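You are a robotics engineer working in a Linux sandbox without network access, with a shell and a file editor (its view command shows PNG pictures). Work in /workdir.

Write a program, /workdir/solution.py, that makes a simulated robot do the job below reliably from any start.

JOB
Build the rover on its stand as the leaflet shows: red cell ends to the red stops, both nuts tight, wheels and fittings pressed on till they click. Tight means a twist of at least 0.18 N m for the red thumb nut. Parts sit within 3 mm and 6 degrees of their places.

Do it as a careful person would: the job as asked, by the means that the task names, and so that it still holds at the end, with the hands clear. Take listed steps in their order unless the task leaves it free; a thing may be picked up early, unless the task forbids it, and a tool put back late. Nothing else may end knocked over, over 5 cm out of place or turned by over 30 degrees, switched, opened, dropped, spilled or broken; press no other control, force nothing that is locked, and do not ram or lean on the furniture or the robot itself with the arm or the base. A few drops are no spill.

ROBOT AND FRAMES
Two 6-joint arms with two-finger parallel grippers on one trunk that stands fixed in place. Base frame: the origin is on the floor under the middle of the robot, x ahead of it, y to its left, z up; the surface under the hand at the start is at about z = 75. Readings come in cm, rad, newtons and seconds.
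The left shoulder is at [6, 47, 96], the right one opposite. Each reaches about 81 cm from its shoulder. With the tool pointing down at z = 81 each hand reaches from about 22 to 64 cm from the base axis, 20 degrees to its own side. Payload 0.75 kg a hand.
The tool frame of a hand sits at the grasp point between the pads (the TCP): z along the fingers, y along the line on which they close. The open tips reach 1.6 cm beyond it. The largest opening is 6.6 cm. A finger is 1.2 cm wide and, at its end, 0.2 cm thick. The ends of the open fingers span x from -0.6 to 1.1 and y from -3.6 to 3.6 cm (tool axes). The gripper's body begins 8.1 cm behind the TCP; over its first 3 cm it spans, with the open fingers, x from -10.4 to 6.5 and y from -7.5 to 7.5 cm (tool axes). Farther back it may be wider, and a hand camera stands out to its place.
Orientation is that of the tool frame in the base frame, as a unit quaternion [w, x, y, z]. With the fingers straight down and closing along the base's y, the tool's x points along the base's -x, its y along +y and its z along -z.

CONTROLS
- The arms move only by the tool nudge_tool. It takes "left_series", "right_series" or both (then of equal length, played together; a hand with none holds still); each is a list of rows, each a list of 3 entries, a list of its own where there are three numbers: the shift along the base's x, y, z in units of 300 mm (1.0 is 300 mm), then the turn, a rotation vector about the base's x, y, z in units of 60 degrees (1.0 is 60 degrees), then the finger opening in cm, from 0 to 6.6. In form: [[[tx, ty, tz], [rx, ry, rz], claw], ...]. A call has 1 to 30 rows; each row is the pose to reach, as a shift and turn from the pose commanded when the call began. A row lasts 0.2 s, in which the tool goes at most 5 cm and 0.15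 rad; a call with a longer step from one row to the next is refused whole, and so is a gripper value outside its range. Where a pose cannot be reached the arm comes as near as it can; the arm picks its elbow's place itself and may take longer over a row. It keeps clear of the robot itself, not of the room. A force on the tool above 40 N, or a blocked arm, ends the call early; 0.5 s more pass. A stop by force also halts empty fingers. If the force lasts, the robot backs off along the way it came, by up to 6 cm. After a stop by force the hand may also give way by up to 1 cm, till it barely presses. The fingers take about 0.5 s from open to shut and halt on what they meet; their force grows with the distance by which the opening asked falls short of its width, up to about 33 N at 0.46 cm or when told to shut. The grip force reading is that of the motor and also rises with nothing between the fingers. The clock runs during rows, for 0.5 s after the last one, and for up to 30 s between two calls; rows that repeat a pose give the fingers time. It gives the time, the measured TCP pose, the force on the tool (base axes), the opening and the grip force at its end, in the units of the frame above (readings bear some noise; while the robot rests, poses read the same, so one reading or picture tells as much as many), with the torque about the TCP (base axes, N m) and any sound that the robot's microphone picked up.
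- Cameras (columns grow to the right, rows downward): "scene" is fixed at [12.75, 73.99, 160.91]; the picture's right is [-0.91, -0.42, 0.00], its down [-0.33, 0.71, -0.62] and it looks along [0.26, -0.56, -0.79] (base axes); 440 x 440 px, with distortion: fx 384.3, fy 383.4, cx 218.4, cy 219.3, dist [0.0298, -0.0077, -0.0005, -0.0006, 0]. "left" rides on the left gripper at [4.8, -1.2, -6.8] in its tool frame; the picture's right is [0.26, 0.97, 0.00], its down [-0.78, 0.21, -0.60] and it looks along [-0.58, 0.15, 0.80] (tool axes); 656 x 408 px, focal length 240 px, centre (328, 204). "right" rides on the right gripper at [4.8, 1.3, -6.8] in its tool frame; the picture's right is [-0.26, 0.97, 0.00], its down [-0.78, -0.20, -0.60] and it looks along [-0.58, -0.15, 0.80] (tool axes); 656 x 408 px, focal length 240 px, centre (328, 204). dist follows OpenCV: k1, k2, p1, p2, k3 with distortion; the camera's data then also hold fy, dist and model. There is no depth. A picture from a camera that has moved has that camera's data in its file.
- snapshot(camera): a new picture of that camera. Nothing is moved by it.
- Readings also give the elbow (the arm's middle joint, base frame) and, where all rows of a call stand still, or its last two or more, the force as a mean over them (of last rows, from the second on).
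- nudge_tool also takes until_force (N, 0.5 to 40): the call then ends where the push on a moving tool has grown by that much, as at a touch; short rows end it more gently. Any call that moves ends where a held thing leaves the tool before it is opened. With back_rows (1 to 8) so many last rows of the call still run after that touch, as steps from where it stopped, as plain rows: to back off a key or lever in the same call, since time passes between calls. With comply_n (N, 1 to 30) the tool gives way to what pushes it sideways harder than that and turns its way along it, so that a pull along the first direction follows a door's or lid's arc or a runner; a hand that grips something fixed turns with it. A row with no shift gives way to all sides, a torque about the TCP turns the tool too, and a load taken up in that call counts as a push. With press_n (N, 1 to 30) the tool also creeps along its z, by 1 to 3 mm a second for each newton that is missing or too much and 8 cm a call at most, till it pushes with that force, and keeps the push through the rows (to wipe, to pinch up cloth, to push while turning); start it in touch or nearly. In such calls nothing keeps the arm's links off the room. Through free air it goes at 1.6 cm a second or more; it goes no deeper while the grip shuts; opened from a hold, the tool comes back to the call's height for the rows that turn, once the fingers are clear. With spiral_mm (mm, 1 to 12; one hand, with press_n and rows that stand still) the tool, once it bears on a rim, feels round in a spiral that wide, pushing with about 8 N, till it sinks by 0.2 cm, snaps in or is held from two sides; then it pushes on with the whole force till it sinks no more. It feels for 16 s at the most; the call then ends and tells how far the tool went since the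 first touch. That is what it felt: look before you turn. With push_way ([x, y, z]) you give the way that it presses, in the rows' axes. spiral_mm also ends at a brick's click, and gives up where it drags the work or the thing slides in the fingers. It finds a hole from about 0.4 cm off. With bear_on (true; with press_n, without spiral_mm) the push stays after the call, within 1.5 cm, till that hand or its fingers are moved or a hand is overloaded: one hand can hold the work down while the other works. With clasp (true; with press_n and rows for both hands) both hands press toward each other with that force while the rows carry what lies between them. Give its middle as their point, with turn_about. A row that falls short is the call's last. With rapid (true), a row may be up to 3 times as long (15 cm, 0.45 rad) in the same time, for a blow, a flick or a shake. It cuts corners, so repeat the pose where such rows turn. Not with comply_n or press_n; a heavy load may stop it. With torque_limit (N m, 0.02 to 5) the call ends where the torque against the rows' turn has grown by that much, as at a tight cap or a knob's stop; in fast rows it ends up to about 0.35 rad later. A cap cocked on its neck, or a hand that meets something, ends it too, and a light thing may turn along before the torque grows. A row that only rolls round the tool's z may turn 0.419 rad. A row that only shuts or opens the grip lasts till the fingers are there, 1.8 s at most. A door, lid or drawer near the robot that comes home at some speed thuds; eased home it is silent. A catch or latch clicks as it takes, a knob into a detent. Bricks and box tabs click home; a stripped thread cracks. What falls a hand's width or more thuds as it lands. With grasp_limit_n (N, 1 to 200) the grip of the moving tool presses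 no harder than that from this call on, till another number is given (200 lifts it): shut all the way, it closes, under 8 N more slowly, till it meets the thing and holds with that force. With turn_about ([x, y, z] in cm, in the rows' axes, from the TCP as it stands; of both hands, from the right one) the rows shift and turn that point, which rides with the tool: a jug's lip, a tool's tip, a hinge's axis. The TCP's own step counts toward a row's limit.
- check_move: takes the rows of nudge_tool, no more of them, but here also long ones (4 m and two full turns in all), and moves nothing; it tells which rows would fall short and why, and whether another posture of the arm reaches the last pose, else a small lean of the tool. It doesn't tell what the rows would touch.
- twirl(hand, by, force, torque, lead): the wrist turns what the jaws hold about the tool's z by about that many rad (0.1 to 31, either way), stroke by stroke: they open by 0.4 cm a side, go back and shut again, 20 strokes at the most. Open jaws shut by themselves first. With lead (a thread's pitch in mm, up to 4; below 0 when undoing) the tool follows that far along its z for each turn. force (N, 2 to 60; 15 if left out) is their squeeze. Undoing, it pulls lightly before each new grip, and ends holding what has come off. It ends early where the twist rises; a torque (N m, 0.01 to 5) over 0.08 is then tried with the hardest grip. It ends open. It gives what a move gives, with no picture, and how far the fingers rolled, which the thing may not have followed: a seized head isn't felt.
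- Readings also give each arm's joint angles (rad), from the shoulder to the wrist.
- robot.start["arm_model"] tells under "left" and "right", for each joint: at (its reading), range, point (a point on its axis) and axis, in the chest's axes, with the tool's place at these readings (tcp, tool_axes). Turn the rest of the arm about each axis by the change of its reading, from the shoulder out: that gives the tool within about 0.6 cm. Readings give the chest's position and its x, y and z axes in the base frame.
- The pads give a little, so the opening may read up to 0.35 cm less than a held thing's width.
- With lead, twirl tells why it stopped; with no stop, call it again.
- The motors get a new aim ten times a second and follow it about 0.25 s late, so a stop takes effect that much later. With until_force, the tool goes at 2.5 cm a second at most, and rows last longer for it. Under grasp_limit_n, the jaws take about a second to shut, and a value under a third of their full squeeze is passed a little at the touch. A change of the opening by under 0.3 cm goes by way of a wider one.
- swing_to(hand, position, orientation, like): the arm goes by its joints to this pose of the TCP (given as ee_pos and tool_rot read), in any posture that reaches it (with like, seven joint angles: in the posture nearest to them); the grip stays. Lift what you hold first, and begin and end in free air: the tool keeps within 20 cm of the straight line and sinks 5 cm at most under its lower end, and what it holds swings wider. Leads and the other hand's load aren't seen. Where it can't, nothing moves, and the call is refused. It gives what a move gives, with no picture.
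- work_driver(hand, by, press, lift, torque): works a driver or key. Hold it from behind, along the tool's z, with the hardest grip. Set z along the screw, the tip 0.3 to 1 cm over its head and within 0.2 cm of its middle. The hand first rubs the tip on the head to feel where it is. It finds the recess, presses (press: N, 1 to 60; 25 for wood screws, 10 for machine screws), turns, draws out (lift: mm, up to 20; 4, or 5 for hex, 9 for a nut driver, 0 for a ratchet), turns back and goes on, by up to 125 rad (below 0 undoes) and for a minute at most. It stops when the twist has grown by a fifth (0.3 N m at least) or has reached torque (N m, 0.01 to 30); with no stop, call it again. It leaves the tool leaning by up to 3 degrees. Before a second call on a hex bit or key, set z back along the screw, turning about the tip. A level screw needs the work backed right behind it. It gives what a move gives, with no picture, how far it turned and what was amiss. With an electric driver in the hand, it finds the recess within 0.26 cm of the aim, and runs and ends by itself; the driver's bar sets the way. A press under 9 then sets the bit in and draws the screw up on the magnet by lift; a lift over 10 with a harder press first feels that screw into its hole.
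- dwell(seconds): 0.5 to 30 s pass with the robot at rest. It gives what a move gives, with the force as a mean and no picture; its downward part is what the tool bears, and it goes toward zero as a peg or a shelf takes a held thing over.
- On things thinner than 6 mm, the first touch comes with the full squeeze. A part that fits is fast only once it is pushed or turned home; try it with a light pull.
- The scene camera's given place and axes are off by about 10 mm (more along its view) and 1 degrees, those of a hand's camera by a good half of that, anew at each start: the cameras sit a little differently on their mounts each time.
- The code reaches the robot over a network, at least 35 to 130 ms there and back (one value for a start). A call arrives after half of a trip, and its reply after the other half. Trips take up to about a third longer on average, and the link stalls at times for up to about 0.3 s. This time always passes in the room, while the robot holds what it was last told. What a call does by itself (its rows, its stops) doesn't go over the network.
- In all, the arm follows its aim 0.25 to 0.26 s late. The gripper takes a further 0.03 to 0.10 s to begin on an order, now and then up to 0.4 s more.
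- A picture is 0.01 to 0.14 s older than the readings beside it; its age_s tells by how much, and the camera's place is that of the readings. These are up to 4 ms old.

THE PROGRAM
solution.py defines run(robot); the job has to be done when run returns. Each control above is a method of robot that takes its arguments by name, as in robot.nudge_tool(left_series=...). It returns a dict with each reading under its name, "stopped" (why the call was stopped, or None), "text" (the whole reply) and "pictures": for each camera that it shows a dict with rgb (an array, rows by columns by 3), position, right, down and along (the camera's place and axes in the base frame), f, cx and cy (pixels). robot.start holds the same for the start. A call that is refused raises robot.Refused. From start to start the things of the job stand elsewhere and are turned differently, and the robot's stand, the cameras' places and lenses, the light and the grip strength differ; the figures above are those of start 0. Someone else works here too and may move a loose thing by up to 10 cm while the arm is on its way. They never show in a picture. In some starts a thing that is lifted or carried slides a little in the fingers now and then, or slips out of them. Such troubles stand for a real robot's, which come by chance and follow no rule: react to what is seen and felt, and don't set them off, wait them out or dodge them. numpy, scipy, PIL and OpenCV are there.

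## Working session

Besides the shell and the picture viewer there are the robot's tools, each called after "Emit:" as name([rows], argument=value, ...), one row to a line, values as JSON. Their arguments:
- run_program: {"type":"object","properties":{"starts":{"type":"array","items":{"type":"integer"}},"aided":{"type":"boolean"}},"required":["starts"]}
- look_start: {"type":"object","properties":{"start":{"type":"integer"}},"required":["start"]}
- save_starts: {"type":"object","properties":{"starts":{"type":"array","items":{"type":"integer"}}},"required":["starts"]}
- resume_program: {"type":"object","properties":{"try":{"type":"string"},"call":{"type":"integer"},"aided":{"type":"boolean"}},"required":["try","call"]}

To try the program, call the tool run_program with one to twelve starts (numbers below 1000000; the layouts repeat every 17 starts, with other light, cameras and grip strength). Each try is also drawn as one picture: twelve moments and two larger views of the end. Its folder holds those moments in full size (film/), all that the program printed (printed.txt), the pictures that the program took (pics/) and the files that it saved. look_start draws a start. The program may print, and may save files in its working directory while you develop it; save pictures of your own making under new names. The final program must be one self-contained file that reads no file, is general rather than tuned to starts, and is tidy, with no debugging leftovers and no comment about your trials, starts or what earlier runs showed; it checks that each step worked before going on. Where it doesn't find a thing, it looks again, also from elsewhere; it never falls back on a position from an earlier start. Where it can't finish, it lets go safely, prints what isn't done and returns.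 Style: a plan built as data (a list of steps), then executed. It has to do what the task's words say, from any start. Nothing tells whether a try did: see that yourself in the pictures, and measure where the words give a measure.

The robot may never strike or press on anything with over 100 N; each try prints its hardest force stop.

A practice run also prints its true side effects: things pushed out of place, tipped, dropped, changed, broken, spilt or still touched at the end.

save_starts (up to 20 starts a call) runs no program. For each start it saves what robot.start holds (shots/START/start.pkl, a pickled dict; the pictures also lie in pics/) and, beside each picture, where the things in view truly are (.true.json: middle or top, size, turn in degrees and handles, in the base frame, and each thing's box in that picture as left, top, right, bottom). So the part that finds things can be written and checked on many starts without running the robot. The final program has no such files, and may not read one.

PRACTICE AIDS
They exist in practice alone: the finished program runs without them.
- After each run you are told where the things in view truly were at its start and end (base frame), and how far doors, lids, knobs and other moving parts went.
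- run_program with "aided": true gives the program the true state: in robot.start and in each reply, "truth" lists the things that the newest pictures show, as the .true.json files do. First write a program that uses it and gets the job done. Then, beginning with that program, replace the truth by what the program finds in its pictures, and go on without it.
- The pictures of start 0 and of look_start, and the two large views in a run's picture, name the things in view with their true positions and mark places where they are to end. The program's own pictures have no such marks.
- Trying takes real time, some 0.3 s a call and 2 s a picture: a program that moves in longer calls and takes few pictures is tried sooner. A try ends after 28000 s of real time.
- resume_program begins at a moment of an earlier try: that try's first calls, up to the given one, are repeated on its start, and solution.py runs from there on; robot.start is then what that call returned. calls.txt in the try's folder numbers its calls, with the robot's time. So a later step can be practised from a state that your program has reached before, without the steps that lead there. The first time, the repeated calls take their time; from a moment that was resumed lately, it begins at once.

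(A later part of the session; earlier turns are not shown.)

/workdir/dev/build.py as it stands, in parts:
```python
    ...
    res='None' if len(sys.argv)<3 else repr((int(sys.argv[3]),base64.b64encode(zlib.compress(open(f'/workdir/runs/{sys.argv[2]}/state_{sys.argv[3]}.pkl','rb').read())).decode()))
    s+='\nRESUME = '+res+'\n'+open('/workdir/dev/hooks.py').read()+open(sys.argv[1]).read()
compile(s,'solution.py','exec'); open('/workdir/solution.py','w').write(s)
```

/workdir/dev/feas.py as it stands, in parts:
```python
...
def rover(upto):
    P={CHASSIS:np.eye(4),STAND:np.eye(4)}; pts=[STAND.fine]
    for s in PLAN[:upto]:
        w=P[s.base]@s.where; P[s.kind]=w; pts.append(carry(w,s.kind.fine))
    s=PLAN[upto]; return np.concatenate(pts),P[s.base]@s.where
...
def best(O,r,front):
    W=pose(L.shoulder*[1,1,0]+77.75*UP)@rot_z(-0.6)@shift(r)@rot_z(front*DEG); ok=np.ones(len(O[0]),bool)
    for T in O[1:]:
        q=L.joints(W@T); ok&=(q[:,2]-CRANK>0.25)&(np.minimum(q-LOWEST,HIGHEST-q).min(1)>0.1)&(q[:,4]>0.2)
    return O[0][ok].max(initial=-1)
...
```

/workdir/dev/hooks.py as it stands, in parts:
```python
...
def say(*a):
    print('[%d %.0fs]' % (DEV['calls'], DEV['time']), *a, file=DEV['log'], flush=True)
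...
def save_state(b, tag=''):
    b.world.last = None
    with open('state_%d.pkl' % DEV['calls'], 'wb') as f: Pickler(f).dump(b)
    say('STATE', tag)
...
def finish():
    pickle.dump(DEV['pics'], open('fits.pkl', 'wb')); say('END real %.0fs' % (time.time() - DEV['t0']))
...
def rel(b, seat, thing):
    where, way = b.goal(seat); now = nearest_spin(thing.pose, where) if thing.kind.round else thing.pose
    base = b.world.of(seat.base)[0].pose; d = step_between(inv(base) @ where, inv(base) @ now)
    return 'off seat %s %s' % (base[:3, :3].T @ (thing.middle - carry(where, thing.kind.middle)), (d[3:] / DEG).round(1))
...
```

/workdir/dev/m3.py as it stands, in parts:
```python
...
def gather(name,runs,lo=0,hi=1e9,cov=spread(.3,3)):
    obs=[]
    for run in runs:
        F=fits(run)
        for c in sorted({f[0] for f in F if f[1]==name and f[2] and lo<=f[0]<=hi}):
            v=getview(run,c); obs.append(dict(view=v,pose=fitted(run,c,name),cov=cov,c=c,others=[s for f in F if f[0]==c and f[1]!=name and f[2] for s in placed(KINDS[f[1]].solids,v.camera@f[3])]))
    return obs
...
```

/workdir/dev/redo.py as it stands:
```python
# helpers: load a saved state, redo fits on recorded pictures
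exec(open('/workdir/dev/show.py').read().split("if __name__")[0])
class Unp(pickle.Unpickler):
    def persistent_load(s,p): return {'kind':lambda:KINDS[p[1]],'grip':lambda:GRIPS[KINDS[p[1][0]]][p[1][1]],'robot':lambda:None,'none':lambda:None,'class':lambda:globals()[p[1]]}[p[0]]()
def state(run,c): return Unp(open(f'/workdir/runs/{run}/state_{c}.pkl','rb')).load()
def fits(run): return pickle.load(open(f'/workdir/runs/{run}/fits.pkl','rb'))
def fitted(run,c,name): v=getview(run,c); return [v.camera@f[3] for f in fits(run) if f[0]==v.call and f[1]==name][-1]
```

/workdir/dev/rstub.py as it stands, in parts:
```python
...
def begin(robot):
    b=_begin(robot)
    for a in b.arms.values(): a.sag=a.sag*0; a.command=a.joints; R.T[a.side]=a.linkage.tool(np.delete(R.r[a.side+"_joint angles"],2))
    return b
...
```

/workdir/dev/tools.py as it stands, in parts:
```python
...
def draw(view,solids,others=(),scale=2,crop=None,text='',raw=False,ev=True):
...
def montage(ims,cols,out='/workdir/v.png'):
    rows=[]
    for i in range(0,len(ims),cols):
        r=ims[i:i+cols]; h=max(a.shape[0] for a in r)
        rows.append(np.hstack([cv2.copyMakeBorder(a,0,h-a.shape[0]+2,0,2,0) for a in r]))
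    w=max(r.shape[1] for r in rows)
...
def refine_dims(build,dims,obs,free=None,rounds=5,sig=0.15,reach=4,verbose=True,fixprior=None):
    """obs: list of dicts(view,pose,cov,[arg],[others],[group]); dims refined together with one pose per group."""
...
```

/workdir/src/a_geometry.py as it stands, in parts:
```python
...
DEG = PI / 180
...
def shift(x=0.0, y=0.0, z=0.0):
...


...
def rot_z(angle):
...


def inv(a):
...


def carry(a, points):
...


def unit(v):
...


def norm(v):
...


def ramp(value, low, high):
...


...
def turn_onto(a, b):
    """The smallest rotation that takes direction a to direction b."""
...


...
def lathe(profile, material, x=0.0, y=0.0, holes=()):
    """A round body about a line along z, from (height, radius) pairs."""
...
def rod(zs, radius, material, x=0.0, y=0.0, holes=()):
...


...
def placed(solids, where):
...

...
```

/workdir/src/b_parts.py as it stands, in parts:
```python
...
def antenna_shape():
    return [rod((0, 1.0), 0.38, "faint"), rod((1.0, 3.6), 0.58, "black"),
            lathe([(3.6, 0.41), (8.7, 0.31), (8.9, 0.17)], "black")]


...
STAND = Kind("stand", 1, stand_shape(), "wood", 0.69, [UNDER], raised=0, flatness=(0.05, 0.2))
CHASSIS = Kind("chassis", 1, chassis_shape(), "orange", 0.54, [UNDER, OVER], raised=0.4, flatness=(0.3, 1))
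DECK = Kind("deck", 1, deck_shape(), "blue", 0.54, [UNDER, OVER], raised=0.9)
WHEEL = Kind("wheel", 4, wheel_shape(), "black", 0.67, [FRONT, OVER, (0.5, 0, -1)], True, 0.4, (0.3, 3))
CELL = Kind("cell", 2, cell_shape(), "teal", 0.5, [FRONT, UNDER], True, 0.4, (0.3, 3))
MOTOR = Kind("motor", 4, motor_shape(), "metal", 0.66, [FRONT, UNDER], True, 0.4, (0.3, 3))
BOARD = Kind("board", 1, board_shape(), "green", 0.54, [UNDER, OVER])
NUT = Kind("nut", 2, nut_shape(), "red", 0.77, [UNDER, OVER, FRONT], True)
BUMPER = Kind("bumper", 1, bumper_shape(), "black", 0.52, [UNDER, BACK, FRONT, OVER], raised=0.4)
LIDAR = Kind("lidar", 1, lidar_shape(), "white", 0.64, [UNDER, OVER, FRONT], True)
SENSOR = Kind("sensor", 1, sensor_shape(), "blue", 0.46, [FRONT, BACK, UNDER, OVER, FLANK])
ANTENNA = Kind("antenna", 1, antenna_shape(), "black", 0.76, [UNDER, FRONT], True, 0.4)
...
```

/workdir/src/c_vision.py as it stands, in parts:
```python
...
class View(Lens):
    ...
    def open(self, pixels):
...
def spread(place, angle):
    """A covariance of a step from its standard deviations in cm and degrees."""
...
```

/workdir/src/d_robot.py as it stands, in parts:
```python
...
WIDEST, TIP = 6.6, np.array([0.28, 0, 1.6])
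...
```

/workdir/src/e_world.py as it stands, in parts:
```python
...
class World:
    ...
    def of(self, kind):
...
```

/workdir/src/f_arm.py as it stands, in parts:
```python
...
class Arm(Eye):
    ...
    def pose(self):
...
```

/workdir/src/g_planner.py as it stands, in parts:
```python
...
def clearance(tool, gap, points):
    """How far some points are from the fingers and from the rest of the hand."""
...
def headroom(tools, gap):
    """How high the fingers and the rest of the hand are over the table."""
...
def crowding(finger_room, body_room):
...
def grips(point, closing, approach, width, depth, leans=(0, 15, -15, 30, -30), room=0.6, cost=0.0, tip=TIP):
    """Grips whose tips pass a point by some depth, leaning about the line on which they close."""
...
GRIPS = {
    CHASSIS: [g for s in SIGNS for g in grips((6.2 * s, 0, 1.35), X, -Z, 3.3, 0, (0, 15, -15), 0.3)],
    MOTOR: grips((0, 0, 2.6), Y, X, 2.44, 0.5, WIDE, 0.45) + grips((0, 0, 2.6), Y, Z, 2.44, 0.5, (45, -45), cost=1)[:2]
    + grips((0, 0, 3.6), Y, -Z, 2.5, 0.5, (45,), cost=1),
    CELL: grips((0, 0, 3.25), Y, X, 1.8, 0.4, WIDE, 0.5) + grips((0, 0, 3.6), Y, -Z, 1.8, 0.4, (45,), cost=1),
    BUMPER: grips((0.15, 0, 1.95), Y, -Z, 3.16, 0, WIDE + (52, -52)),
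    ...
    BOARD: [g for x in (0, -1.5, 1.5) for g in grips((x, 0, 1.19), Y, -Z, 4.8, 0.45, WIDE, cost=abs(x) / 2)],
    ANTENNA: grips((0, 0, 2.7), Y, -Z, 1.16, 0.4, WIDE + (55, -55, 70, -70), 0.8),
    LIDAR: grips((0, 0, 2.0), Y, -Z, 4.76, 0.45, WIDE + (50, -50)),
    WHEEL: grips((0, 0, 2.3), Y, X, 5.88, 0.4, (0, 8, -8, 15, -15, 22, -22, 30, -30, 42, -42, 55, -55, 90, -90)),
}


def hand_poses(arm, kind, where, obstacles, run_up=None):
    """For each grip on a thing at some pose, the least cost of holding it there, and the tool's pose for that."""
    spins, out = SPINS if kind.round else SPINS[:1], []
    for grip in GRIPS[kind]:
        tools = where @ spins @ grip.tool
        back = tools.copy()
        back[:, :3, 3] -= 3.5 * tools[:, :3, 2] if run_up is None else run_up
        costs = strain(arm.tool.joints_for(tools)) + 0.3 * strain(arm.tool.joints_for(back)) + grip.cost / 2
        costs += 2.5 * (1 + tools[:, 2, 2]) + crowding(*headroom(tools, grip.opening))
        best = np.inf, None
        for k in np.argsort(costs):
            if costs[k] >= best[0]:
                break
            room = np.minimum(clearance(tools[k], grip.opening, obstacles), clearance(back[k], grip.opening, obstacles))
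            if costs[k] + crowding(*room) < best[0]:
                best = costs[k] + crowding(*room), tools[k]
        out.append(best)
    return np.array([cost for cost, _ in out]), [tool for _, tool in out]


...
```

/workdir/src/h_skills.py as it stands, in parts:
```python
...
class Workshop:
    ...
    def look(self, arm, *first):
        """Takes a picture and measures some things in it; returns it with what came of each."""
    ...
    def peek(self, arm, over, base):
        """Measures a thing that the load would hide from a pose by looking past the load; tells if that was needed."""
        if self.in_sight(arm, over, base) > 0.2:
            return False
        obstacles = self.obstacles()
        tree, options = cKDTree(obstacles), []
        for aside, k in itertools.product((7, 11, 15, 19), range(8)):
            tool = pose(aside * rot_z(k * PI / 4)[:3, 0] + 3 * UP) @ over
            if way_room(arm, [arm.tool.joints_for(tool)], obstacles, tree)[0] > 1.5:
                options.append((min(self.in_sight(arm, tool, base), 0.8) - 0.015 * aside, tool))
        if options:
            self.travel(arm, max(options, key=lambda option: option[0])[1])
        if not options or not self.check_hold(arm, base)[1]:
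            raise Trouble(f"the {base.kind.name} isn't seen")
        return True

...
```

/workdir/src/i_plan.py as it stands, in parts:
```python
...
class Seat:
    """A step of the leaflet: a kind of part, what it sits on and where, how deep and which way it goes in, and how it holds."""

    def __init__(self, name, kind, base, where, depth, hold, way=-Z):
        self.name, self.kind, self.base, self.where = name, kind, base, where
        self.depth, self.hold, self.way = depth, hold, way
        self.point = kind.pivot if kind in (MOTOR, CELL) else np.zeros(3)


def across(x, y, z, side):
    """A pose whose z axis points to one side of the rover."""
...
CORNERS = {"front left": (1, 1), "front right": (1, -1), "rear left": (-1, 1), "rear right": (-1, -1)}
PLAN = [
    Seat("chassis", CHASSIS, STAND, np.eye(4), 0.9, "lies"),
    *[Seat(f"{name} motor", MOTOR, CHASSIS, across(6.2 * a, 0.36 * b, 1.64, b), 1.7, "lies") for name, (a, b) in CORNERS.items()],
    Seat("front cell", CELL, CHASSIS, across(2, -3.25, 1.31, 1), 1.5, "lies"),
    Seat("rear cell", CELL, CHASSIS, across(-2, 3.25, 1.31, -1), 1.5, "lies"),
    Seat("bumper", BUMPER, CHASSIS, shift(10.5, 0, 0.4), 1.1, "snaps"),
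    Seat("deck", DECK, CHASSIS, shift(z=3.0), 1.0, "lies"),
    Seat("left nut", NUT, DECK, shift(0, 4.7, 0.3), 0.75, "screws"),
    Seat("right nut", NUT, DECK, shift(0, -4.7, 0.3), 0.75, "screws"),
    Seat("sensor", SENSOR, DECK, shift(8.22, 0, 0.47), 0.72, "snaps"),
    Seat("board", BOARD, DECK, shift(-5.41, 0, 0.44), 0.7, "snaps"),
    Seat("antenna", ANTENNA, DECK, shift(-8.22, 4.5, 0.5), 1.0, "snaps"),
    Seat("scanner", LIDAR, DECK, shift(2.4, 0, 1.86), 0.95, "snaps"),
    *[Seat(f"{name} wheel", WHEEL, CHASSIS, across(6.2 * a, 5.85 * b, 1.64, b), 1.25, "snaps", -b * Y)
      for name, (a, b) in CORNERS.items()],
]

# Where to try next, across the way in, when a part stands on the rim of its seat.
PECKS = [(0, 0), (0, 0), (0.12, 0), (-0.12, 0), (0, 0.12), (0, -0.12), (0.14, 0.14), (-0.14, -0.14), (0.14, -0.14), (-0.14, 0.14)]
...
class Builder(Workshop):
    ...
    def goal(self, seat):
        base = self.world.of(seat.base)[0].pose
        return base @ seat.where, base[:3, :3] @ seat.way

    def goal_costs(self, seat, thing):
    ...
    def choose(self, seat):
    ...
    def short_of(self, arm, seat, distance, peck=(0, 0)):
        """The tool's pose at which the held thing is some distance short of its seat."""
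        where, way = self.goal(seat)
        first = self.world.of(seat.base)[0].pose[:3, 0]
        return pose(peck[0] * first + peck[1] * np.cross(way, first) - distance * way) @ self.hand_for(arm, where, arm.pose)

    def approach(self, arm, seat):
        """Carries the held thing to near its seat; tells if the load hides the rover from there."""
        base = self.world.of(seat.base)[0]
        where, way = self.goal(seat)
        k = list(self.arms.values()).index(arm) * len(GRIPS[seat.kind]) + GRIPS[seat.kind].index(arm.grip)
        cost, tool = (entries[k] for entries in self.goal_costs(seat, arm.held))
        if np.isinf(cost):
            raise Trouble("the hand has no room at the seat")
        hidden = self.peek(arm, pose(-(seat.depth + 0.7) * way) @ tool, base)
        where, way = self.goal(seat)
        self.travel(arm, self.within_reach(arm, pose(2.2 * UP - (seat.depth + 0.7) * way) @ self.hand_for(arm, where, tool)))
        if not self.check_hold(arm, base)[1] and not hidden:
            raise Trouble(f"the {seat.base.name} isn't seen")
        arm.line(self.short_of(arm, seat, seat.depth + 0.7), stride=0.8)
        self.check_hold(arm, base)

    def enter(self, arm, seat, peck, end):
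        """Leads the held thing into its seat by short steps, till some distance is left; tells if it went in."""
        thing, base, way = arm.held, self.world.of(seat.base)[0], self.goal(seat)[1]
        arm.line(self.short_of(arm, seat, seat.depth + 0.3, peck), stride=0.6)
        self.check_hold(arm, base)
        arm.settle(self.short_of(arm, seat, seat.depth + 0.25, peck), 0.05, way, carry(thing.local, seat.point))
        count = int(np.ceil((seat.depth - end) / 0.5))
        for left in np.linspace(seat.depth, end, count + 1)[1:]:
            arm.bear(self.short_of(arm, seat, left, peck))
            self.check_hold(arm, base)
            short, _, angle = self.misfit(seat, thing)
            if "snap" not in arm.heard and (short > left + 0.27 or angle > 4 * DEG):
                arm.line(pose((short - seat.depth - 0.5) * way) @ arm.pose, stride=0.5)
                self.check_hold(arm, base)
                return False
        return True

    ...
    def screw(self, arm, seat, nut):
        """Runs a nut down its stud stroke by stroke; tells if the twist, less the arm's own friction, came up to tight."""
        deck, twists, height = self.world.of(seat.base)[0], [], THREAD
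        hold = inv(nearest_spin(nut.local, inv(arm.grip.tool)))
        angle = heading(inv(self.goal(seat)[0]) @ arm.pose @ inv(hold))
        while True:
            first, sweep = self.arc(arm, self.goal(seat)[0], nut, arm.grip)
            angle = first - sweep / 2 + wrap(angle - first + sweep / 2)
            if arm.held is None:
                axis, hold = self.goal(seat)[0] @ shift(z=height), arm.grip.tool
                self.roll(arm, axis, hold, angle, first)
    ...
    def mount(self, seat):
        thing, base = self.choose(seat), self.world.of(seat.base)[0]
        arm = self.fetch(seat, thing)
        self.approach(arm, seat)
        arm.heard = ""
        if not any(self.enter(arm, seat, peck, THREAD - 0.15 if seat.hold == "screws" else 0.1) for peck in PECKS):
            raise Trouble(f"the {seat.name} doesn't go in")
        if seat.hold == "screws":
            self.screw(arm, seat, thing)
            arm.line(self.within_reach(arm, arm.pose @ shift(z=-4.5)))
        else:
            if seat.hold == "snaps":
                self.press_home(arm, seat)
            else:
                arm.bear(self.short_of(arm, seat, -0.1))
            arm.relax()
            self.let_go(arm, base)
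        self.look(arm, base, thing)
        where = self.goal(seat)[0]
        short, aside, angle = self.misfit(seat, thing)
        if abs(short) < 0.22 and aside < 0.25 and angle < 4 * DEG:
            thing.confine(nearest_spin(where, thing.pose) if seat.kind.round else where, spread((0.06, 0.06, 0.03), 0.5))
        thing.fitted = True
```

```bash
cd /workdir; cat > dev/feas2.py <<'E'
exec(open('/workdir/dev/feas.py').read().split("if __name__")[0])
def opts(i,G):
    s=PLAN[i]; pts,w=rover(i); out=[]
    for g in G:
        for a in range(0,360,6):
            t=w@rot_z(a*DEG)@g.tool
            if t[2,2]>-0.1: continue
            b=pose(-(s.depth+0.6)*s.way)@t; f,h=headroom(shift(z=77.75)@t,g.opening)
            if f<0.1 or h<0.4: continue
            c=np.minimum(clearance(t,g.opening,pts),clearance(b,g.opening,pts))
            if c[0]>0.05 and c[1]>0: out.append((min(c[1],h),t,b))
    return np.array([o[0] for o in out]),np.array([o[1] for o in out]),np.array([o[2] for o in out])
G=grips((-2.2,0,2.3),Z,X,2.2,0.6,(0,20,-20,40,-40,60,-60),0.45)
T=grips((0,0,2.3),Y,X,5.88,0.35,range(-60,61,6))
for title,GG in (('axial',G),('both',G+T)):
  OP={i:opts(i,GG) for i in (15,16,17,18)}
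  for name,idx in (('',(15,16,17,18)),):
    print(title,'   ',' '.join('%4d'%f for f in range(-180,180,15)))
    for r in (46,50,52,54,56,58): print('%9d '%r,' '.join('%4.1f'%min(best(OP[i],r,f) for i in idx) for f in range(-180,180,15)))
E
time python dev/feas2.py; time python dev/reh.py 17 22 23
```

```text
axial     -180 -165 -150 -135 -120 -105  -90  -75  -60  -45  -30  -15    0   15   30   45   60   75   90  105  120  135  150  165
       46   1.5  1.5  1.5  1.5  1.5  1.5  1.5  1.9  1.7  1.7  1.7  1.7  0.9  0.8  1.5  1.7  1.7  1.9  2.2  2.4  1.5  1.5  1.5  1.5
       50   1.5  1.5  1.5  1.5  1.5  1.5 -1.0  0.7  1.1  1.1  1.3  1.6  0.9  0.8  1.3  1.1  1.1  1.1 -1.0  1.7  1.5  1.5  1.5  1.5
       52   1.5  1.5  1.5  1.5  1.0 -1.0 -1.0 -1.0  1.1  1.1  1.1  1.3  1.5  0.8  1.1  1.1  1.1 -1.0 -1.0 -1.0  1.0  1.5  1.5  1.5
       54   1.5  1.5  1.5  1.0 -1.0 -1.0 -1.0 -1.0 -1.0  1.1  1.1  1.1  1.3  0.9  1.1  1.1 -1.0 -1.0 -1.0 -1.0 -1.0  1.3  1.5  1.5
       56   1.5  1.5  1.5  0.1 -1.0 -1.0 -1.0 -1.0 -1.0  0.6  1.1  1.1  1.1  0.9  1.1  0.7 -1.0 -1.0 -1.0 -1.0 -1.0  0.1  1.5  1.5
       58   1.5  1.5  0.8 -1.0 -1.0 -1.0 -1.0 -1.0 -1.0 -1.0  1.1  1.1  1.1  0.9  1.1 -1.0 -1.0 -1.0 -1.0 -1.0 -1.0 -1.0  0.8  1.5
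both     -180 -165 -150 -135 -120 -105  -90  -75  -60  -45  -30  -15    0   15   30   45   60   75   90  105  120  135  150  165
       46   2.5  2.5  2.0  1.5  1.5  1.5  1.5  1.9  2.4  2.4  2.5  2.5  2.5  2.5  2.5  2.5  2.5  2.5  2.5  2.5  2.5  2.5  2.5  2.5
       50   2.5  2.0  1.5  1.5  1.5  1.5 -1.0  0.7  1.1  1.1  1.6  2.5  2.5  2.5  1.6  1.1  1.1  1.1  1.7  1.7  2.3  2.5  2.5  2.5
       52   2.4  1.9  1.5  1.5  1.0 -1.0 -1.0 -1.0  1.1  1.1  1.1  2.1  2.5  2.1  1.1  1.1  1.1  0.2  1.1  1.0  1.0  2.2  2.5  2.5
       54   2.4  1.5  1.5  1.0 -1.0 -1.0 -1.0 -1.0 -1.0  1.1  1.1  1.5  2.5  1.6  1.1  1.1 -1.0 -1.0  0.3 -1.0 -1.0  1.3  2.2  2.5
       56   2.0  1.5  1.5  0.1 -1.0 -1.0 -1.0 -1.0 -1.0  0.6  1.1  1.1  2.5  1.1  1.1  0.7 -1.0 -1.0 -1.0 -1.0 -1.0  0.1  1.6  2.2
       58   1.5  1.5  0.8 -1.0 -1.0 -1.0 -1.0 -1.0 -1.0 -1.0  1.1  1.1  2.1  1.1  1.1 -1.0 -1.0 -1.0 -1.0 -1.0 -1.0 -1.0  0.8  1.6
17 r58 front-127 rea -; rea -; sen -; board g0.6 pinf(0.0); rear left wheel ginf p0.2(0.2)
17 r58 front  53 rea -; rea -; bumper ginf p0.0(0.0); sen -; board g0.0 pinf(0.0); front right wheel ginf p0.4(0.4)
22 r56 front-132 bum -; Sinf; front left wheel g0.6 pinf(inf); rear left wheel ginf p0.6(0.6)
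22 r56 front  48 bum -; S2.4; front left wheel g0.0 p5.8(inf); front right wheel ginf p1.5(2.2)
23 r57 front -68 bumper g3.5 p0.0(0.0); sen -; boa -; ant -; front left wheel ginf p0.5(0.5); rear left wheel ginf p0.1(0.1)
23 r57 front 112 sen -; boa -; ant -; front right wheel ginf p0.2(0.2); rear right wheel ginf p0.0(0.0)
real	0m36.491s
user	1m11.502s
sys	0m0.411s

real	0m25.480s
user	0m31.076s
sys	0m0.059s
```

```bash
cd /workdir; cat > dev/m5.py <<'E'
exec(open('/workdir/dev/m3.py').read().split("if __name__")[0])
obs=gather('antenna',['026_start2'])
print([o['c'] for o in obs])
sel=[o for o in obs if o['c'] in (657,659,674,676,697,714,769)] or obs[:6]
sel=[obs[i] for i in (0,1,3,4,5,6,8,len(obs)-1)]
ims=[]
for o in sel:
    im=draw(o['view'],placed(ANTENNA.solids,o['pose']),scale=520,raw=True,text=str(o['c'])); ims.append((255*(im/255.)**0.55).astype(np.uint8))
montage(ims,4)
E
python dev/m5.py
```

```text
[657, 659, 668, 677, 679, 689, 691, 693, 695, 703, 705, 707, 714, 716, 718, 723, 725, 727, 729, 731, 733, 742, 744, 746, 748, 753, 755, 757, 762, 764, 769]
```

View /workdir/v.png

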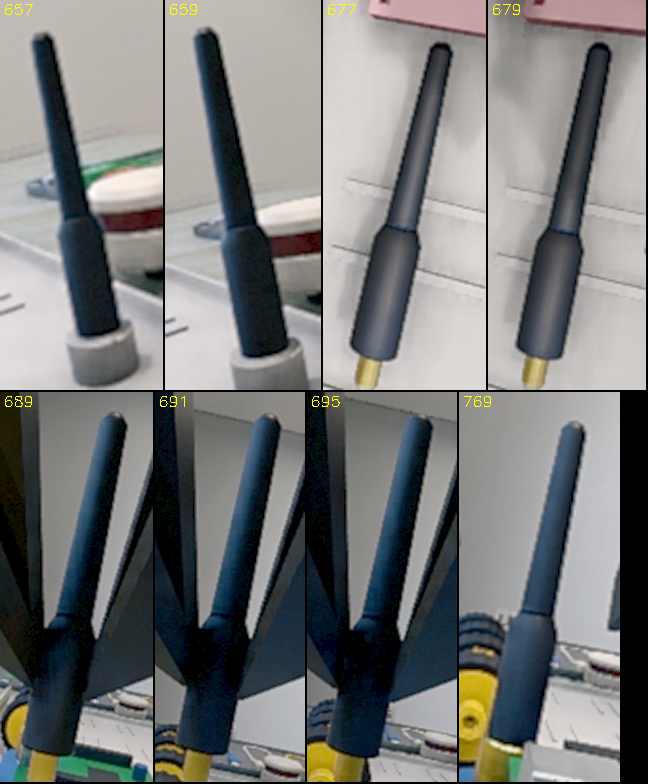

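```bash
cd /workdir; cat > dev/m5.py <<'E'
exec(open('/workdir/dev/m3.py').read().split("if __name__")[0])
obs=[o for o in gather('antenna',['026_start2'],cov=spread(.4,4)) if o['c'] in (657,659,668,677,679,689,691,693,695,703,769)]
D=dict(p=0.0,pr=.3,r=.6,s0=3.3,s1=3.75,w0=.41,w1=.3,t0=8.8,t1=9.0,b=1.0)
def build(d):
    return [rod((d['p'],d['b']),d['pr'],"yellow"),lathe([(d['b'],d['r']),(d['s0'],d['r']),(d['s1'],d['w0'])],"black"),lathe([(d['s1'],d['w0']),(d['t0'],d['w1']),(d['t1'],0.13)],"black")]
sig={k:.15 for k in D}; sig['b']=.002; sig['t1']=.01
D=refine_dims(build,D,obs,sig=sig,rounds=9,reach=6)
ims=[draw(o['view'],placed(build(D),o['pose']),o['others'],scale=480) for o in obs[1::3]]
for o in obs:
    if o['c']>=689 and o['c']<760: t=inv(o['view'].tool)@o['pose']; print(o['c'],t[:3,3],t[:3,2])
o=obs[-1]; t=inv(fitted('026_start2',769,'deck'))@o['pose']; print('seated',t[:3,3],t[:3,2])
obs=gather('lidar',['026_start2']); print([o['c'] for o in obs])
ims2=[(255*(draw(o['view'],placed(LIDAR.solids,o['pose']),scale=330,raw=True)/255.)**.6).astype(np.uint8) for o in [obs[0],obs[4],obs[-1]]]
montage(ims+ims2,7)
E
python dev/m5.py
```

```text
score 0.78 p=0.210 pr=0.282 r=0.590 s0=3.561(0.04) s1=3.979(0.03) w0=0.412 w1=0.324 t0=8.849(0.02) t1=8.998 b=1.000
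689 [ 2.72 -0.06  2.77] [-0.87  0.01 -0.49]
691 [ 2.71 -0.05  2.78] [-0.87  0.01 -0.5 ]
693 [ 2.7  -0.07  2.8 ] [-0.86  0.01 -0.5 ]
695 [ 2.68 -0.06  2.85] [-0.86  0.01 -0.51]
703 [ 2.69 -0.07  2.83] [-0.86  0.01 -0.5 ]
seated [-8.23  4.1   0.52] [0.01 0.11 0.99]
[771, 773, 782, 790, 792, 801, 803, 805, 807, 809, 813]
```

View /workdir/v.png

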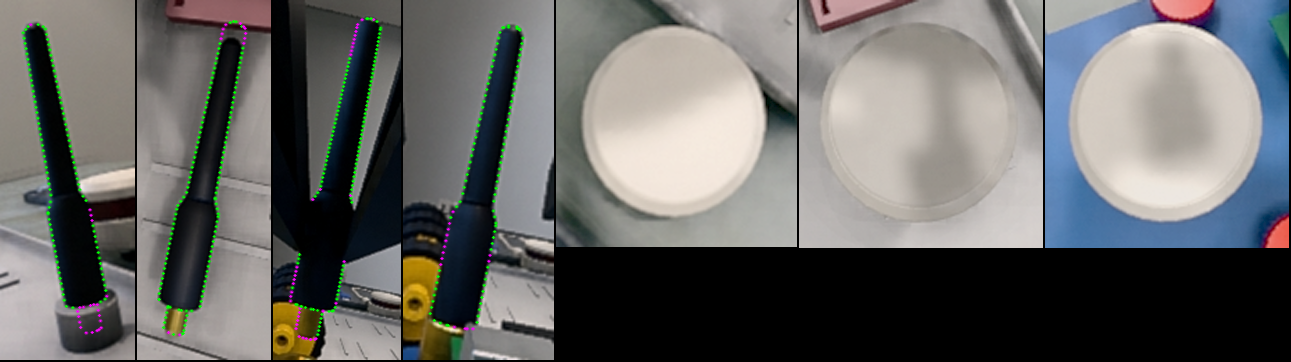

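```bash
cd /workdir; cat > dev/m5.py <<'E'
exec(open('/workdir/dev/m3.py').read().split("if __name__")[0])
allo=gather('antenna',['026_start2'],cov=spread(.4,4))
obs=[o for o in allo if o['c'] in (657,659,679,689,695,703,764,769)]
for o in obs:
    if o['c'] in (764,769): o['pose']=fitted('026_start2',o['c'],'deck')@shift(-8.22,4.5,.5); o['cov']=spread((.06,.06,.1),.3 if o['c']==769 else 1.5)
    if o['c'] in (657,659): o['pose']=pose(o['pose'][:3,3]); o['cov']=spread(.6,1)
    if o['c']==679:
        z=unit(o['pose'][:3,2]*[1,1,0]); c=carry(o['pose'],(0,0,4)); o['pose']=pose(c-4*z,turn_onto(Z,z)); o['cov']=spread(.5,2)
D=dict(p=0.1,pr=.29,r=.6,s0=3.5,s1=3.95,w0=.41,w1=.3,t0=8.75,t1=8.9,b=1.0)
def build(d):
    return [rod((d['p'],d['b']),d['pr'],"yellow"),lathe([(d['b'],d['r']),(d['s0'],d['r']),(d['s1'],d['w0'])],"black"),lathe([(d['s1'],d['w0']),(d['t0'],d['w1']),(d['t1'],0.13)],"black")]
sig={k:.2 for k in D}; sig['b']=.002
D=refine_dims(build,D,obs,sig=sig,rounds=11,reach=9)
ims=[draw(o['view'],placed(build(D),o['pose']),o['others'],scale=480) for o in obs]
for o in obs:
    if o['c']>=689 and o['c']<765: t=inv(o['view'].tool)@o['pose']; print(o['c'],t[:3,3],t[:3,2])
for o in obs[-2:]: t=inv(fitted('026_start2',o['c'],'deck'))@o['pose']; print('seated',t[:3,3],t[:3,2])
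print(obs[0]['pose'][:3,3],obs[1]['pose'][:3,3])
L=fitted('026_start2',813,'lidar'); 
montage(ims,8)
E
python dev/m5.py; grep "see deck\|see antenna" runs/026_start2/log.txt | sed -n '10,24p' | cut -c1-150
```

```text
score 0.77 p=0.159(0.02) pr=0.292 r=0.601 s0=3.615(0.05) s1=4.014(0.04) w0=0.414 w1=0.317 t0=8.699(0.05) t1=8.829(0.06) b=1.000
689 [ 2.6  -0.03  2.99] [-0.84  0.   -0.54]
695 [ 2.56 -0.04  3.08] [-0.83  0.01 -0.56]
703 [ 2.57 -0.05  3.05] [-0.83  0.01 -0.55]
764 [ 2.66 -0.05  3.01] [-0.83  0.01 -0.55]
seated [-8.24  4.44  0.52] [-0.01 -0.05  1.  ]
seated [-8.19  4.51  0.47] [0. 0. 1.]
[ 35.85 -21.38  75.27] [ 35.66 -21.28  75.18]
[642 1052s]   see deck True q1.13 sh0.62 n413 d [-0.01  0.02 -0.04] [ 0. -0. -0.]
[644 1053s]   see deck True q1.11 sh0.63 n412 d [-0.01 -0.    0.  ] [ 0. -0.  0.]
[646 1054s]   see deck True q1.14 sh0.64 n419 d [ 0.   -0.01  0.01] [-0.  0. -0.]
[648 1056s]   see deck True q1.12 sh0.64 n435 d [-0.01  0.   -0.01] [ 0. -0. -0.]
[655 1063s]   see deck True q1.04 sh0.98 n702 d [0.02 0.04 0.02] [-0.1  0.3  0.1]
[657 1070s]   see antenna True q0.75 sh1.00 n80 d [-0.37  0.08 -0.08] [-20.5   0.4 -15. ]
[659 1072s]   see antenna True q1.05 sh1.00 n81 d [-0.35 -0.05  0.27] [6.8 1.  4.9]
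[668 1092s]   see antenna True q1.01 sh1.00 n62 d [-0.18  0.04 -0.19] [3.  1.3 2.6]
[677 1112s]   see antenna True q0.91 sh1.00 n90 d [ 0.27  0.06 -0.28] [-0.4  3.8 -0. ]
[679 1113s]   see antenna True q0.94 sh1.00 n89 d [ 0.07 -0.02 -0.14] [0.3 1.3 0.1]
[689 1128s]   see deck True q0.89 sh0.87 n606 d [-0.07  0.11  0.01] [-0.1 -0.3  0.2]
[689 1128s]   see antenna True q0.85 sh1.00 n89 d [ 0.21 -0.05 -0.01] [-8.8  4.9 -5.9]
[691 1131s]   see antenna True q0.90 sh0.99 n92 d [ 0.01 -0.01  0.02] [-0.3 -0.5 -0.4]
[693 1133s]   see antenna True q0.81 sh0.99 n97 d [-0.02 -0.    0.01] [ 0.3 -0.1  0.2]
[695 1134s]   see antenna True q0.81 sh0.98 n95 d [-0.03 -0.    0.05] [ 0.1 -0.4 -0. ]
```

View /workdir/v.png

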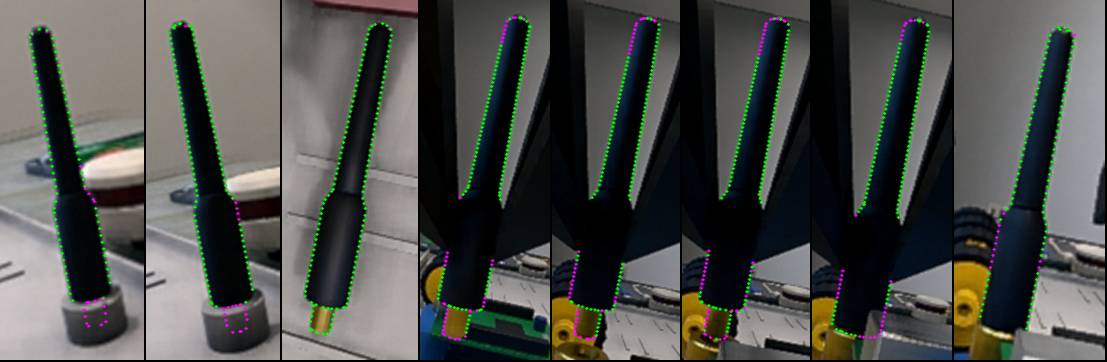

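```bash
cd /workdir; python - <<'E'
import re
def sub(f,a,b,n=1):
    s=open(f).read(); assert a in s,(f,a); open(f,'w').write(s.replace(a,b) if n==0 else s.replace(a,b,n))
sub('src/b_parts.py','''    return [rod((0, 1.0), 0.38, "faint"), rod((1.0, 3.6), 0.58, "black"),
            lathe([(3.6, 0.41), (8.7, 0.31), (8.9, 0.17)], "black")]''','''    return [rod((0, 0.84), 0.29, "faint"), lathe([(0.84, 0.6), (3.45, 0.6), (3.85, 0.414)], "black"),
            lathe([(3.85, 0.414), (8.54, 0.317), (8.68, 0.13)], "black")]''')
sub('src/g_planner.py','grips((0, 0, 2.7), Y, -Z, 1.16,','grips((0, 0, 2.5), Y, -Z, 1.2,')
sub('src/g_planner.py','''55, -55, 90, -90)),
}''','''55, -55, 90, -90))
    + grips((-2.55, 0, 2.3), Z, X, 2.2, 0.55, (0, 20, -20, 40, -40), 0.5, 2),
}''')
sub('src/g_planner.py','''        costs += 2.5 * (1 + tools[:, 2, 2]) + crowding(*headroom(tools, grip.opening))
''','''        costs += 2.5 * (1 + tools[:, 2, 2]) + crowding(*headroom(tools, grip.opening))
        costs += 1.5 * ramp(unit(tools[:, :3, :3] @ (arm.mount[:3, 3] - TIP))[:, 2], 0.6, 0.1)
''')
f='src/i_plan.py'
s=open(f).read()
a=s.index('PLAN = ['); b=s.index('# Where to try next')
s=s[:a]+'''PLAN = [
    Seat("chassis", CHASSIS, "stand", np.eye(4), 0.9, "lies"),
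    *[Seat(f"{name} motor", MOTOR, "chassis", across(6.2 * a, 0.36 * b, 1.64, b), 1.7, "lies") for name, (a, b) in CORNERS.items()],
    Seat("front cell", CELL, "chassis", across(2, -3.25, 1.31, 1), 1.5, "lies"),
    Seat("rear cell", CELL, "chassis", across(-2, 3.25, 1.31, -1), 1.5, "lies"),
    Seat("bumper", BUMPER, "chassis", shift(10.5, 0, 0.4), 1.1, "snaps"),
    Seat("deck", DECK, "chassis", shift(z=3.0), 1.0, "lies"),
    Seat("left nut", NUT, "deck", shift(0, 4.7, 0.3), 0.75, "screws"),
    Seat("right nut", NUT, "deck", shift(0, -4.7, 0.3), 0.75, "screws"),
    Seat("sensor", SENSOR, "deck", shift(8.22, 0, 0.5), 0.7, "snaps"),
    Seat("board", BOARD, "deck", shift(-5.41, 0, 0.56), 0.6, "snaps"),
    Seat("antenna", ANTENNA, "deck", shift(-8.21, 4.5, 0.66), 0.85, "snaps"),
    Seat("scanner", LIDAR, "deck", shift(2.4, 0, 2.08), 0.75, "snaps"),
    *[Seat(f"{name} wheel", WHEEL, f"{name} motor", shift(z=5.49), 1.25, "snaps") for name in CORNERS],
]

'''+s[b:]
s=s.replace('''    def __init__(self, name, kind, base, where, depth, hold, way=-Z):
        self.name, self.kind, self.base, self.where = name, kind, base, where
        self.depth, self.hold, self.way = depth, hold, way
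''','''    def __init__(self, name, kind, base, where, depth, hold):
        self.name, self.kind, self.base, self.where, self.depth, self.hold = name, kind, base, where, depth, hold
''').replace("how deep and which way it goes in","how deep it goes in")
s=s.replace('''        base = self.world.of(seat.base)[0].pose
        return base @ seat.where, base[:3, :3] @ seat.way
''','''        base = self.parts[seat.base].pose
        return base @ seat.where, -base[:3, 2]

    @property
    def landmark(self):
        """The topmost large part, by which the rover is seen."""
        return next(self.parts[name] for name in ("deck", "chassis", "stand") if name in self.parts)
''')
s=s.replace("first = self.world.of(seat.base)[0].pose[:3, 0]","first = self.parts[seat.base].pose[:3, 0]")
s=s.replace("        base = self.world.of(seat.base)[0]\n","        base = self.landmark\n").replace('{seat.base.name} isn','{base.kind.name} isn')
s=s.replace("arm.held, self.world.of(seat.base)[0], self.goal","arm.held, self.landmark, self.goal")
s=s.replace("deck, twists, height = self.world.of(seat.base)[0]","deck, twists, height = self.parts[seat.base]")
s=s.replace("self.choose(seat), self.world.of(seat.base)[0]","self.choose(seat), self.parts[seat.base]")
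s=s.replace("self.look(arm, base, thing)","self.look(arm, self.landmark, thing)").replace("        thing.fitted = True","        thing.fitted, self.parts[seat.name] = True, thing")
open(f,'w').write(s)
sub('dev/hooks.py',"base = b.world.of(seat.base)[0].pose","base = b.parts[seat.base].pose")
E
cat dev/build.py; cat > dev/t4.py <<'E'
def run(robot):
    b = begin(robot)
    try:
        b.parts = {'stand': b.world.of(STAND)[0]}
        for seat in PLAN[:15]:
            c = [t for t in b.world.of(seat.kind) if t.fitted]
            if c: b.parts[seat.name] = min(c, key=lambda t: norm((t.pose - b.goal(seat)[0])[:3, 3]))
        ALL = GRIPS[WHEEL]
        for i, seat in enumerate(PLAN[15:19]):
            for k, g in enumerate(ALL): g.cost = g.cost % 100 + (0 if (g.width < 3) == (i in (1, 2)) else 100)
            try:
                save_state(b, seat.name); thing = b.choose(seat)
                b.mount(seat); say('DONE', seat.name, rel(b, seat, thing))
            except Trouble:
                say(traceback.format_exc()[-600:]); raise
        save_state(b, 'end')
    except Exception:
        say(traceback.format_exc()[-900:])
    finish()
E
python dev/build.py dev/t4.py 026_start2 813 && cat dev/rstub.py && timeout 500 python dev/rstub.py 026_start2 813; grep -v "settled\|see .* True\|jaws\|bore\|roll" /tmp/stub/log.txt | cut -c1-200 | tail -40
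```

```text
# usage: build.py [tail.py [run_folder call]]
import sys,glob,base64,zlib
s=''.join(open(f).read() for f in sorted(glob.glob('/workdir/src/*.py')))
if len(sys.argv)>1:
    res='None' if len(sys.argv)<3 else repr((int(sys.argv[3]),base64.b64encode(zlib.compress(open(f'/workdir/runs/{sys.argv[2]}/state_{sys.argv[3]}.pkl','rb').read())).decode()))
    s+='\nRESUME = '+res+'\n'+open('/workdir/dev/hooks.py').read()+open(sys.argv[1]).read()
compile(s,'solution.py','exec'); open('/workdir/solution.py','w').write(s)
# kinematic check of a resumed build: rstub.py run_folder
import sys
src=open('/workdir/dev/stub.py').read().split('_survey=Workshop')[0]; exec(src)
R=Robot(2); R.width=2.4
with open(f'/workdir/runs/{sys.argv[1]}/replies.pkl','rb') as f:
    while True:
        try: c,k,kw,out=pickle.load(f)
        except EOFError: break
        if k!='snapshot' and c<=(int(sys.argv[2]) if sys.argv[2:] else RESUME[0]): R.r.update(out)
R.r["text"]=""; R.r["heard"]=None; R.start={**R.start,**R.r}
_begin=G['begin']
def begin(robot):
    b=_begin(robot)
    for a in b.arms.values(): a.sag=a.sag*0; a.command=a.joints; R.T[a.side]=a.linkage.tool(np.delete(R.r[a.side+"_joint angles"],2))
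    return b
G['begin']=begin; G['run'](R); print('sim %.0fs pics %d'%(R.r['time_s'],R.pics))
sim 1493s pics 46
[813 0s] route wheel [55.25  1.01 78.32] left grip 5 lean 37 relay None
[829 1287s]   misfit 0.87 0.00 0.0 off seat [0.   0.   0.87] [-0.  0. -0.]
[831 1288s]   misfit 0.48 0.00 0.0 off seat [0.   0.   0.48] [-0.  0. -0.]
[833 1289s]   misfit 0.10 0.00 0.0 off seat [0.  0.  0.1] [-0.  0.  0.]
[833 1289s] enter (0, 0) True
[837 1293s] press_home False
[841 1297s]   misfit -0.46 0.00 0.0 off seat [ 0.    0.   -0.46] [-0.  0. -0.]
[841 1297s] DONE front left wheel off seat [ 0.    0.   -0.46] [-0.  0. -0.]
[841 1297s] STATE front right wheel
[841 1297s] route wheel [55.33 -5.7  78.28] right grip 30 lean 33 relay [44.27 -0.63 78.33]
[857 1325s] route wheel [42.57 -0.63 78.08] left grip 31 lean 18 relay None
[874 1349s]   misfit 0.87 0.00 0.0 off seat [-0.   -0.    0.87] [-0. -0. -0.]
[876 1350s]   misfit 0.48 0.00 0.0 off seat [-0.   -0.    0.48] [-0. -0.  0.]
[878 1351s]   misfit 0.10 0.00 0.0 off seat [-0.  -0.   0.1] [-0. -0. -0.]
[878 1351s] enter (0, 0) True
[882 1355s] press_home False
[886 1358s]   misfit -0.46 0.00 0.0 off seat [-0.   -0.   -0.46] [ 0. -0.  0.]
[886 1358s] DONE front right wheel off seat [-0.   -0.   -0.46] [ 0. -0.  0.]
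[886 1358s] STATE rear left wheel
[886 1358s] route wheel [ 55.39 -12.4   78.36] right grip 30 lean 21 relay [44.27 -0.63 78.33]
[903 1387s] route wheel [42.57 -0.63 78.07] left grip 31 lean 18 relay None
[920 1409s]   misfit 0.87 0.00 0.0 off seat [ 0.   -0.    0.87] [ 0.  0. -0.]
[922 1410s]   misfit 0.48 0.00 0.0 off seat [ 0.   -0.    0.48] [0. 0. 0.]
[924 1412s]   misfit 0.10 0.00 0.0 off seat [ 0.  -0.   0.1] [ 0.  0. -0.]
[924 1412s] enter (0, 0) True
[928 1416s] press_home False
[932 1419s]   misfit -0.46 0.00 0.0 off seat [ 0.   -0.   -0.46] [0. 0. 0.]
[932 1419s] DONE rear left wheel off seat [ 0.   -0.   -0.46] [0. 0. 0.]
[932 1419s] STATE rear right wheel
[932 1419s] route wheel [ 55.43 -19.14  78.28] right grip 0 lean 9 relay [44.27 -0.63 78.33]
[948 1447s] route wheel [42.56 -0.63 78.07] left grip 0 lean 18 relay None
[970 1483s]   misfit 0.87 0.00 0.0 off seat [ 0.   -0.    0.87] [ 0. -0. -0.]
[972 1485s]   misfit 0.48 0.00 0.0 off seat [ 0.   -0.    0.48] [ 0. -0.  0.]
[974 1486s]   misfit 0.10 0.00 0.0 off seat [ 0.  -0.   0.1] [ 0. -0.  0.]
[974 1486s] enter (0, 0) True
[978 1490s] press_home False
[982 1493s]   misfit -0.46 0.00 0.0 off seat [-0.   -0.   -0.46] [ 0. -0.  0.]
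[982 1493s] DONE rear right wheel off seat [-0.   -0.   -0.46] [ 0. -0.  0.]
[982 1493s] STATE end
[982 1493s] END real 16s
```

Emit:
resume_program(try="026_start2", call=813)

```text
start 2: the program ran to its end; ended at 1560 s after 193 calls; force stops 0; side effects: none; picture: runs/027_start2/film.png
truly, at the start (base frame, cm): build stand middle [47.5, 20.0, 76.8], turned -90.0 degrees; orange chassis middle [47.4, 56.3, 77.4], turned -90.0 degrees; blue deck middle [50.6, 37.6, 77.7], turned -158.0 degrees; gear motor middle [48.1, -0.7, 76.6], turned -172.0 degrees; gear motor middle [48.1, -9.9, 76.6], turned -172.0 degrees; gear motor middle [42.7, -0.7, 76.6], turned -172.0 degrees; gear motor middle [42.7, -9.9, 76.6], turned -172.0 degrees; teal cell middle [48.1, -18.9, 76.3], turned -160.0 degrees; teal cell middle [42.7, -18.9, 76.3], turned -160.0 degrees; rover wheel middle [55.1, 0.8, 78.4], turned -103.0 degrees; rover wheel middle [55.1, -5.9, 78.4], turned -103.0 degrees; rover wheel middle [55.1, -12.6, 78.4], turned -103.0 degrees; rover wheel middle [55.1, -19.3, 78.4], turned -103.0 degrees; red thumb nut middle [28.1, 31.3, 75.8], turned -119.0 degrees; red thumb nut middle [34.9, 13.8, 75.8], turned 72.0 degrees; white bumper middle [32.1, 53.9, 76.7], turned -105.0 degrees
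truly, at the end (base frame, cm): orange chassis middle [46.5, 20.0, 79.8], turned -90.0 degrees; blue deck middle [47.5, 20.0, 82.2], turned -90.0 degrees; rover wheel middle [41.4, 12.4, 79.4], turned -178.0 degrees; rover wheel middle [41.2, 27.5, 79.4], turned 1.0 degrees; rover wheel middle [53.8, 12.5, 79.5], turned -180.0 degrees; rover wheel middle [38.9, -1.0, 77.8], turned 38.0 degrees; red thumb nut middle [47.5, 15.3, 81.9], turned 61.0 degrees; red thumb nut middle [47.4, 24.7, 81.9], turned -35.0 degrees; white bumper middle [36.7, 19.9, 79.6], turned -89.0 degrees; green rover board middle [52.9, 20.1, 82.5], turned -90.0 degrees; round laser scanner middle [45.1, 20.0, 84.7], turned -77.0 degrees; blue sonar sensor middle [43.3, 9.8, 75.7], turned 46.0 degrees; black aerial middle [55.7, 15.6, 85.8], turned -160.0 degrees; yellow lead middle [32.6, -44.8, 75.7]; white lead middle [40.8, -44.9, 75.7]; yellow plug middle [30.4, -34.7, 76.0], turned 180.0 degrees
```

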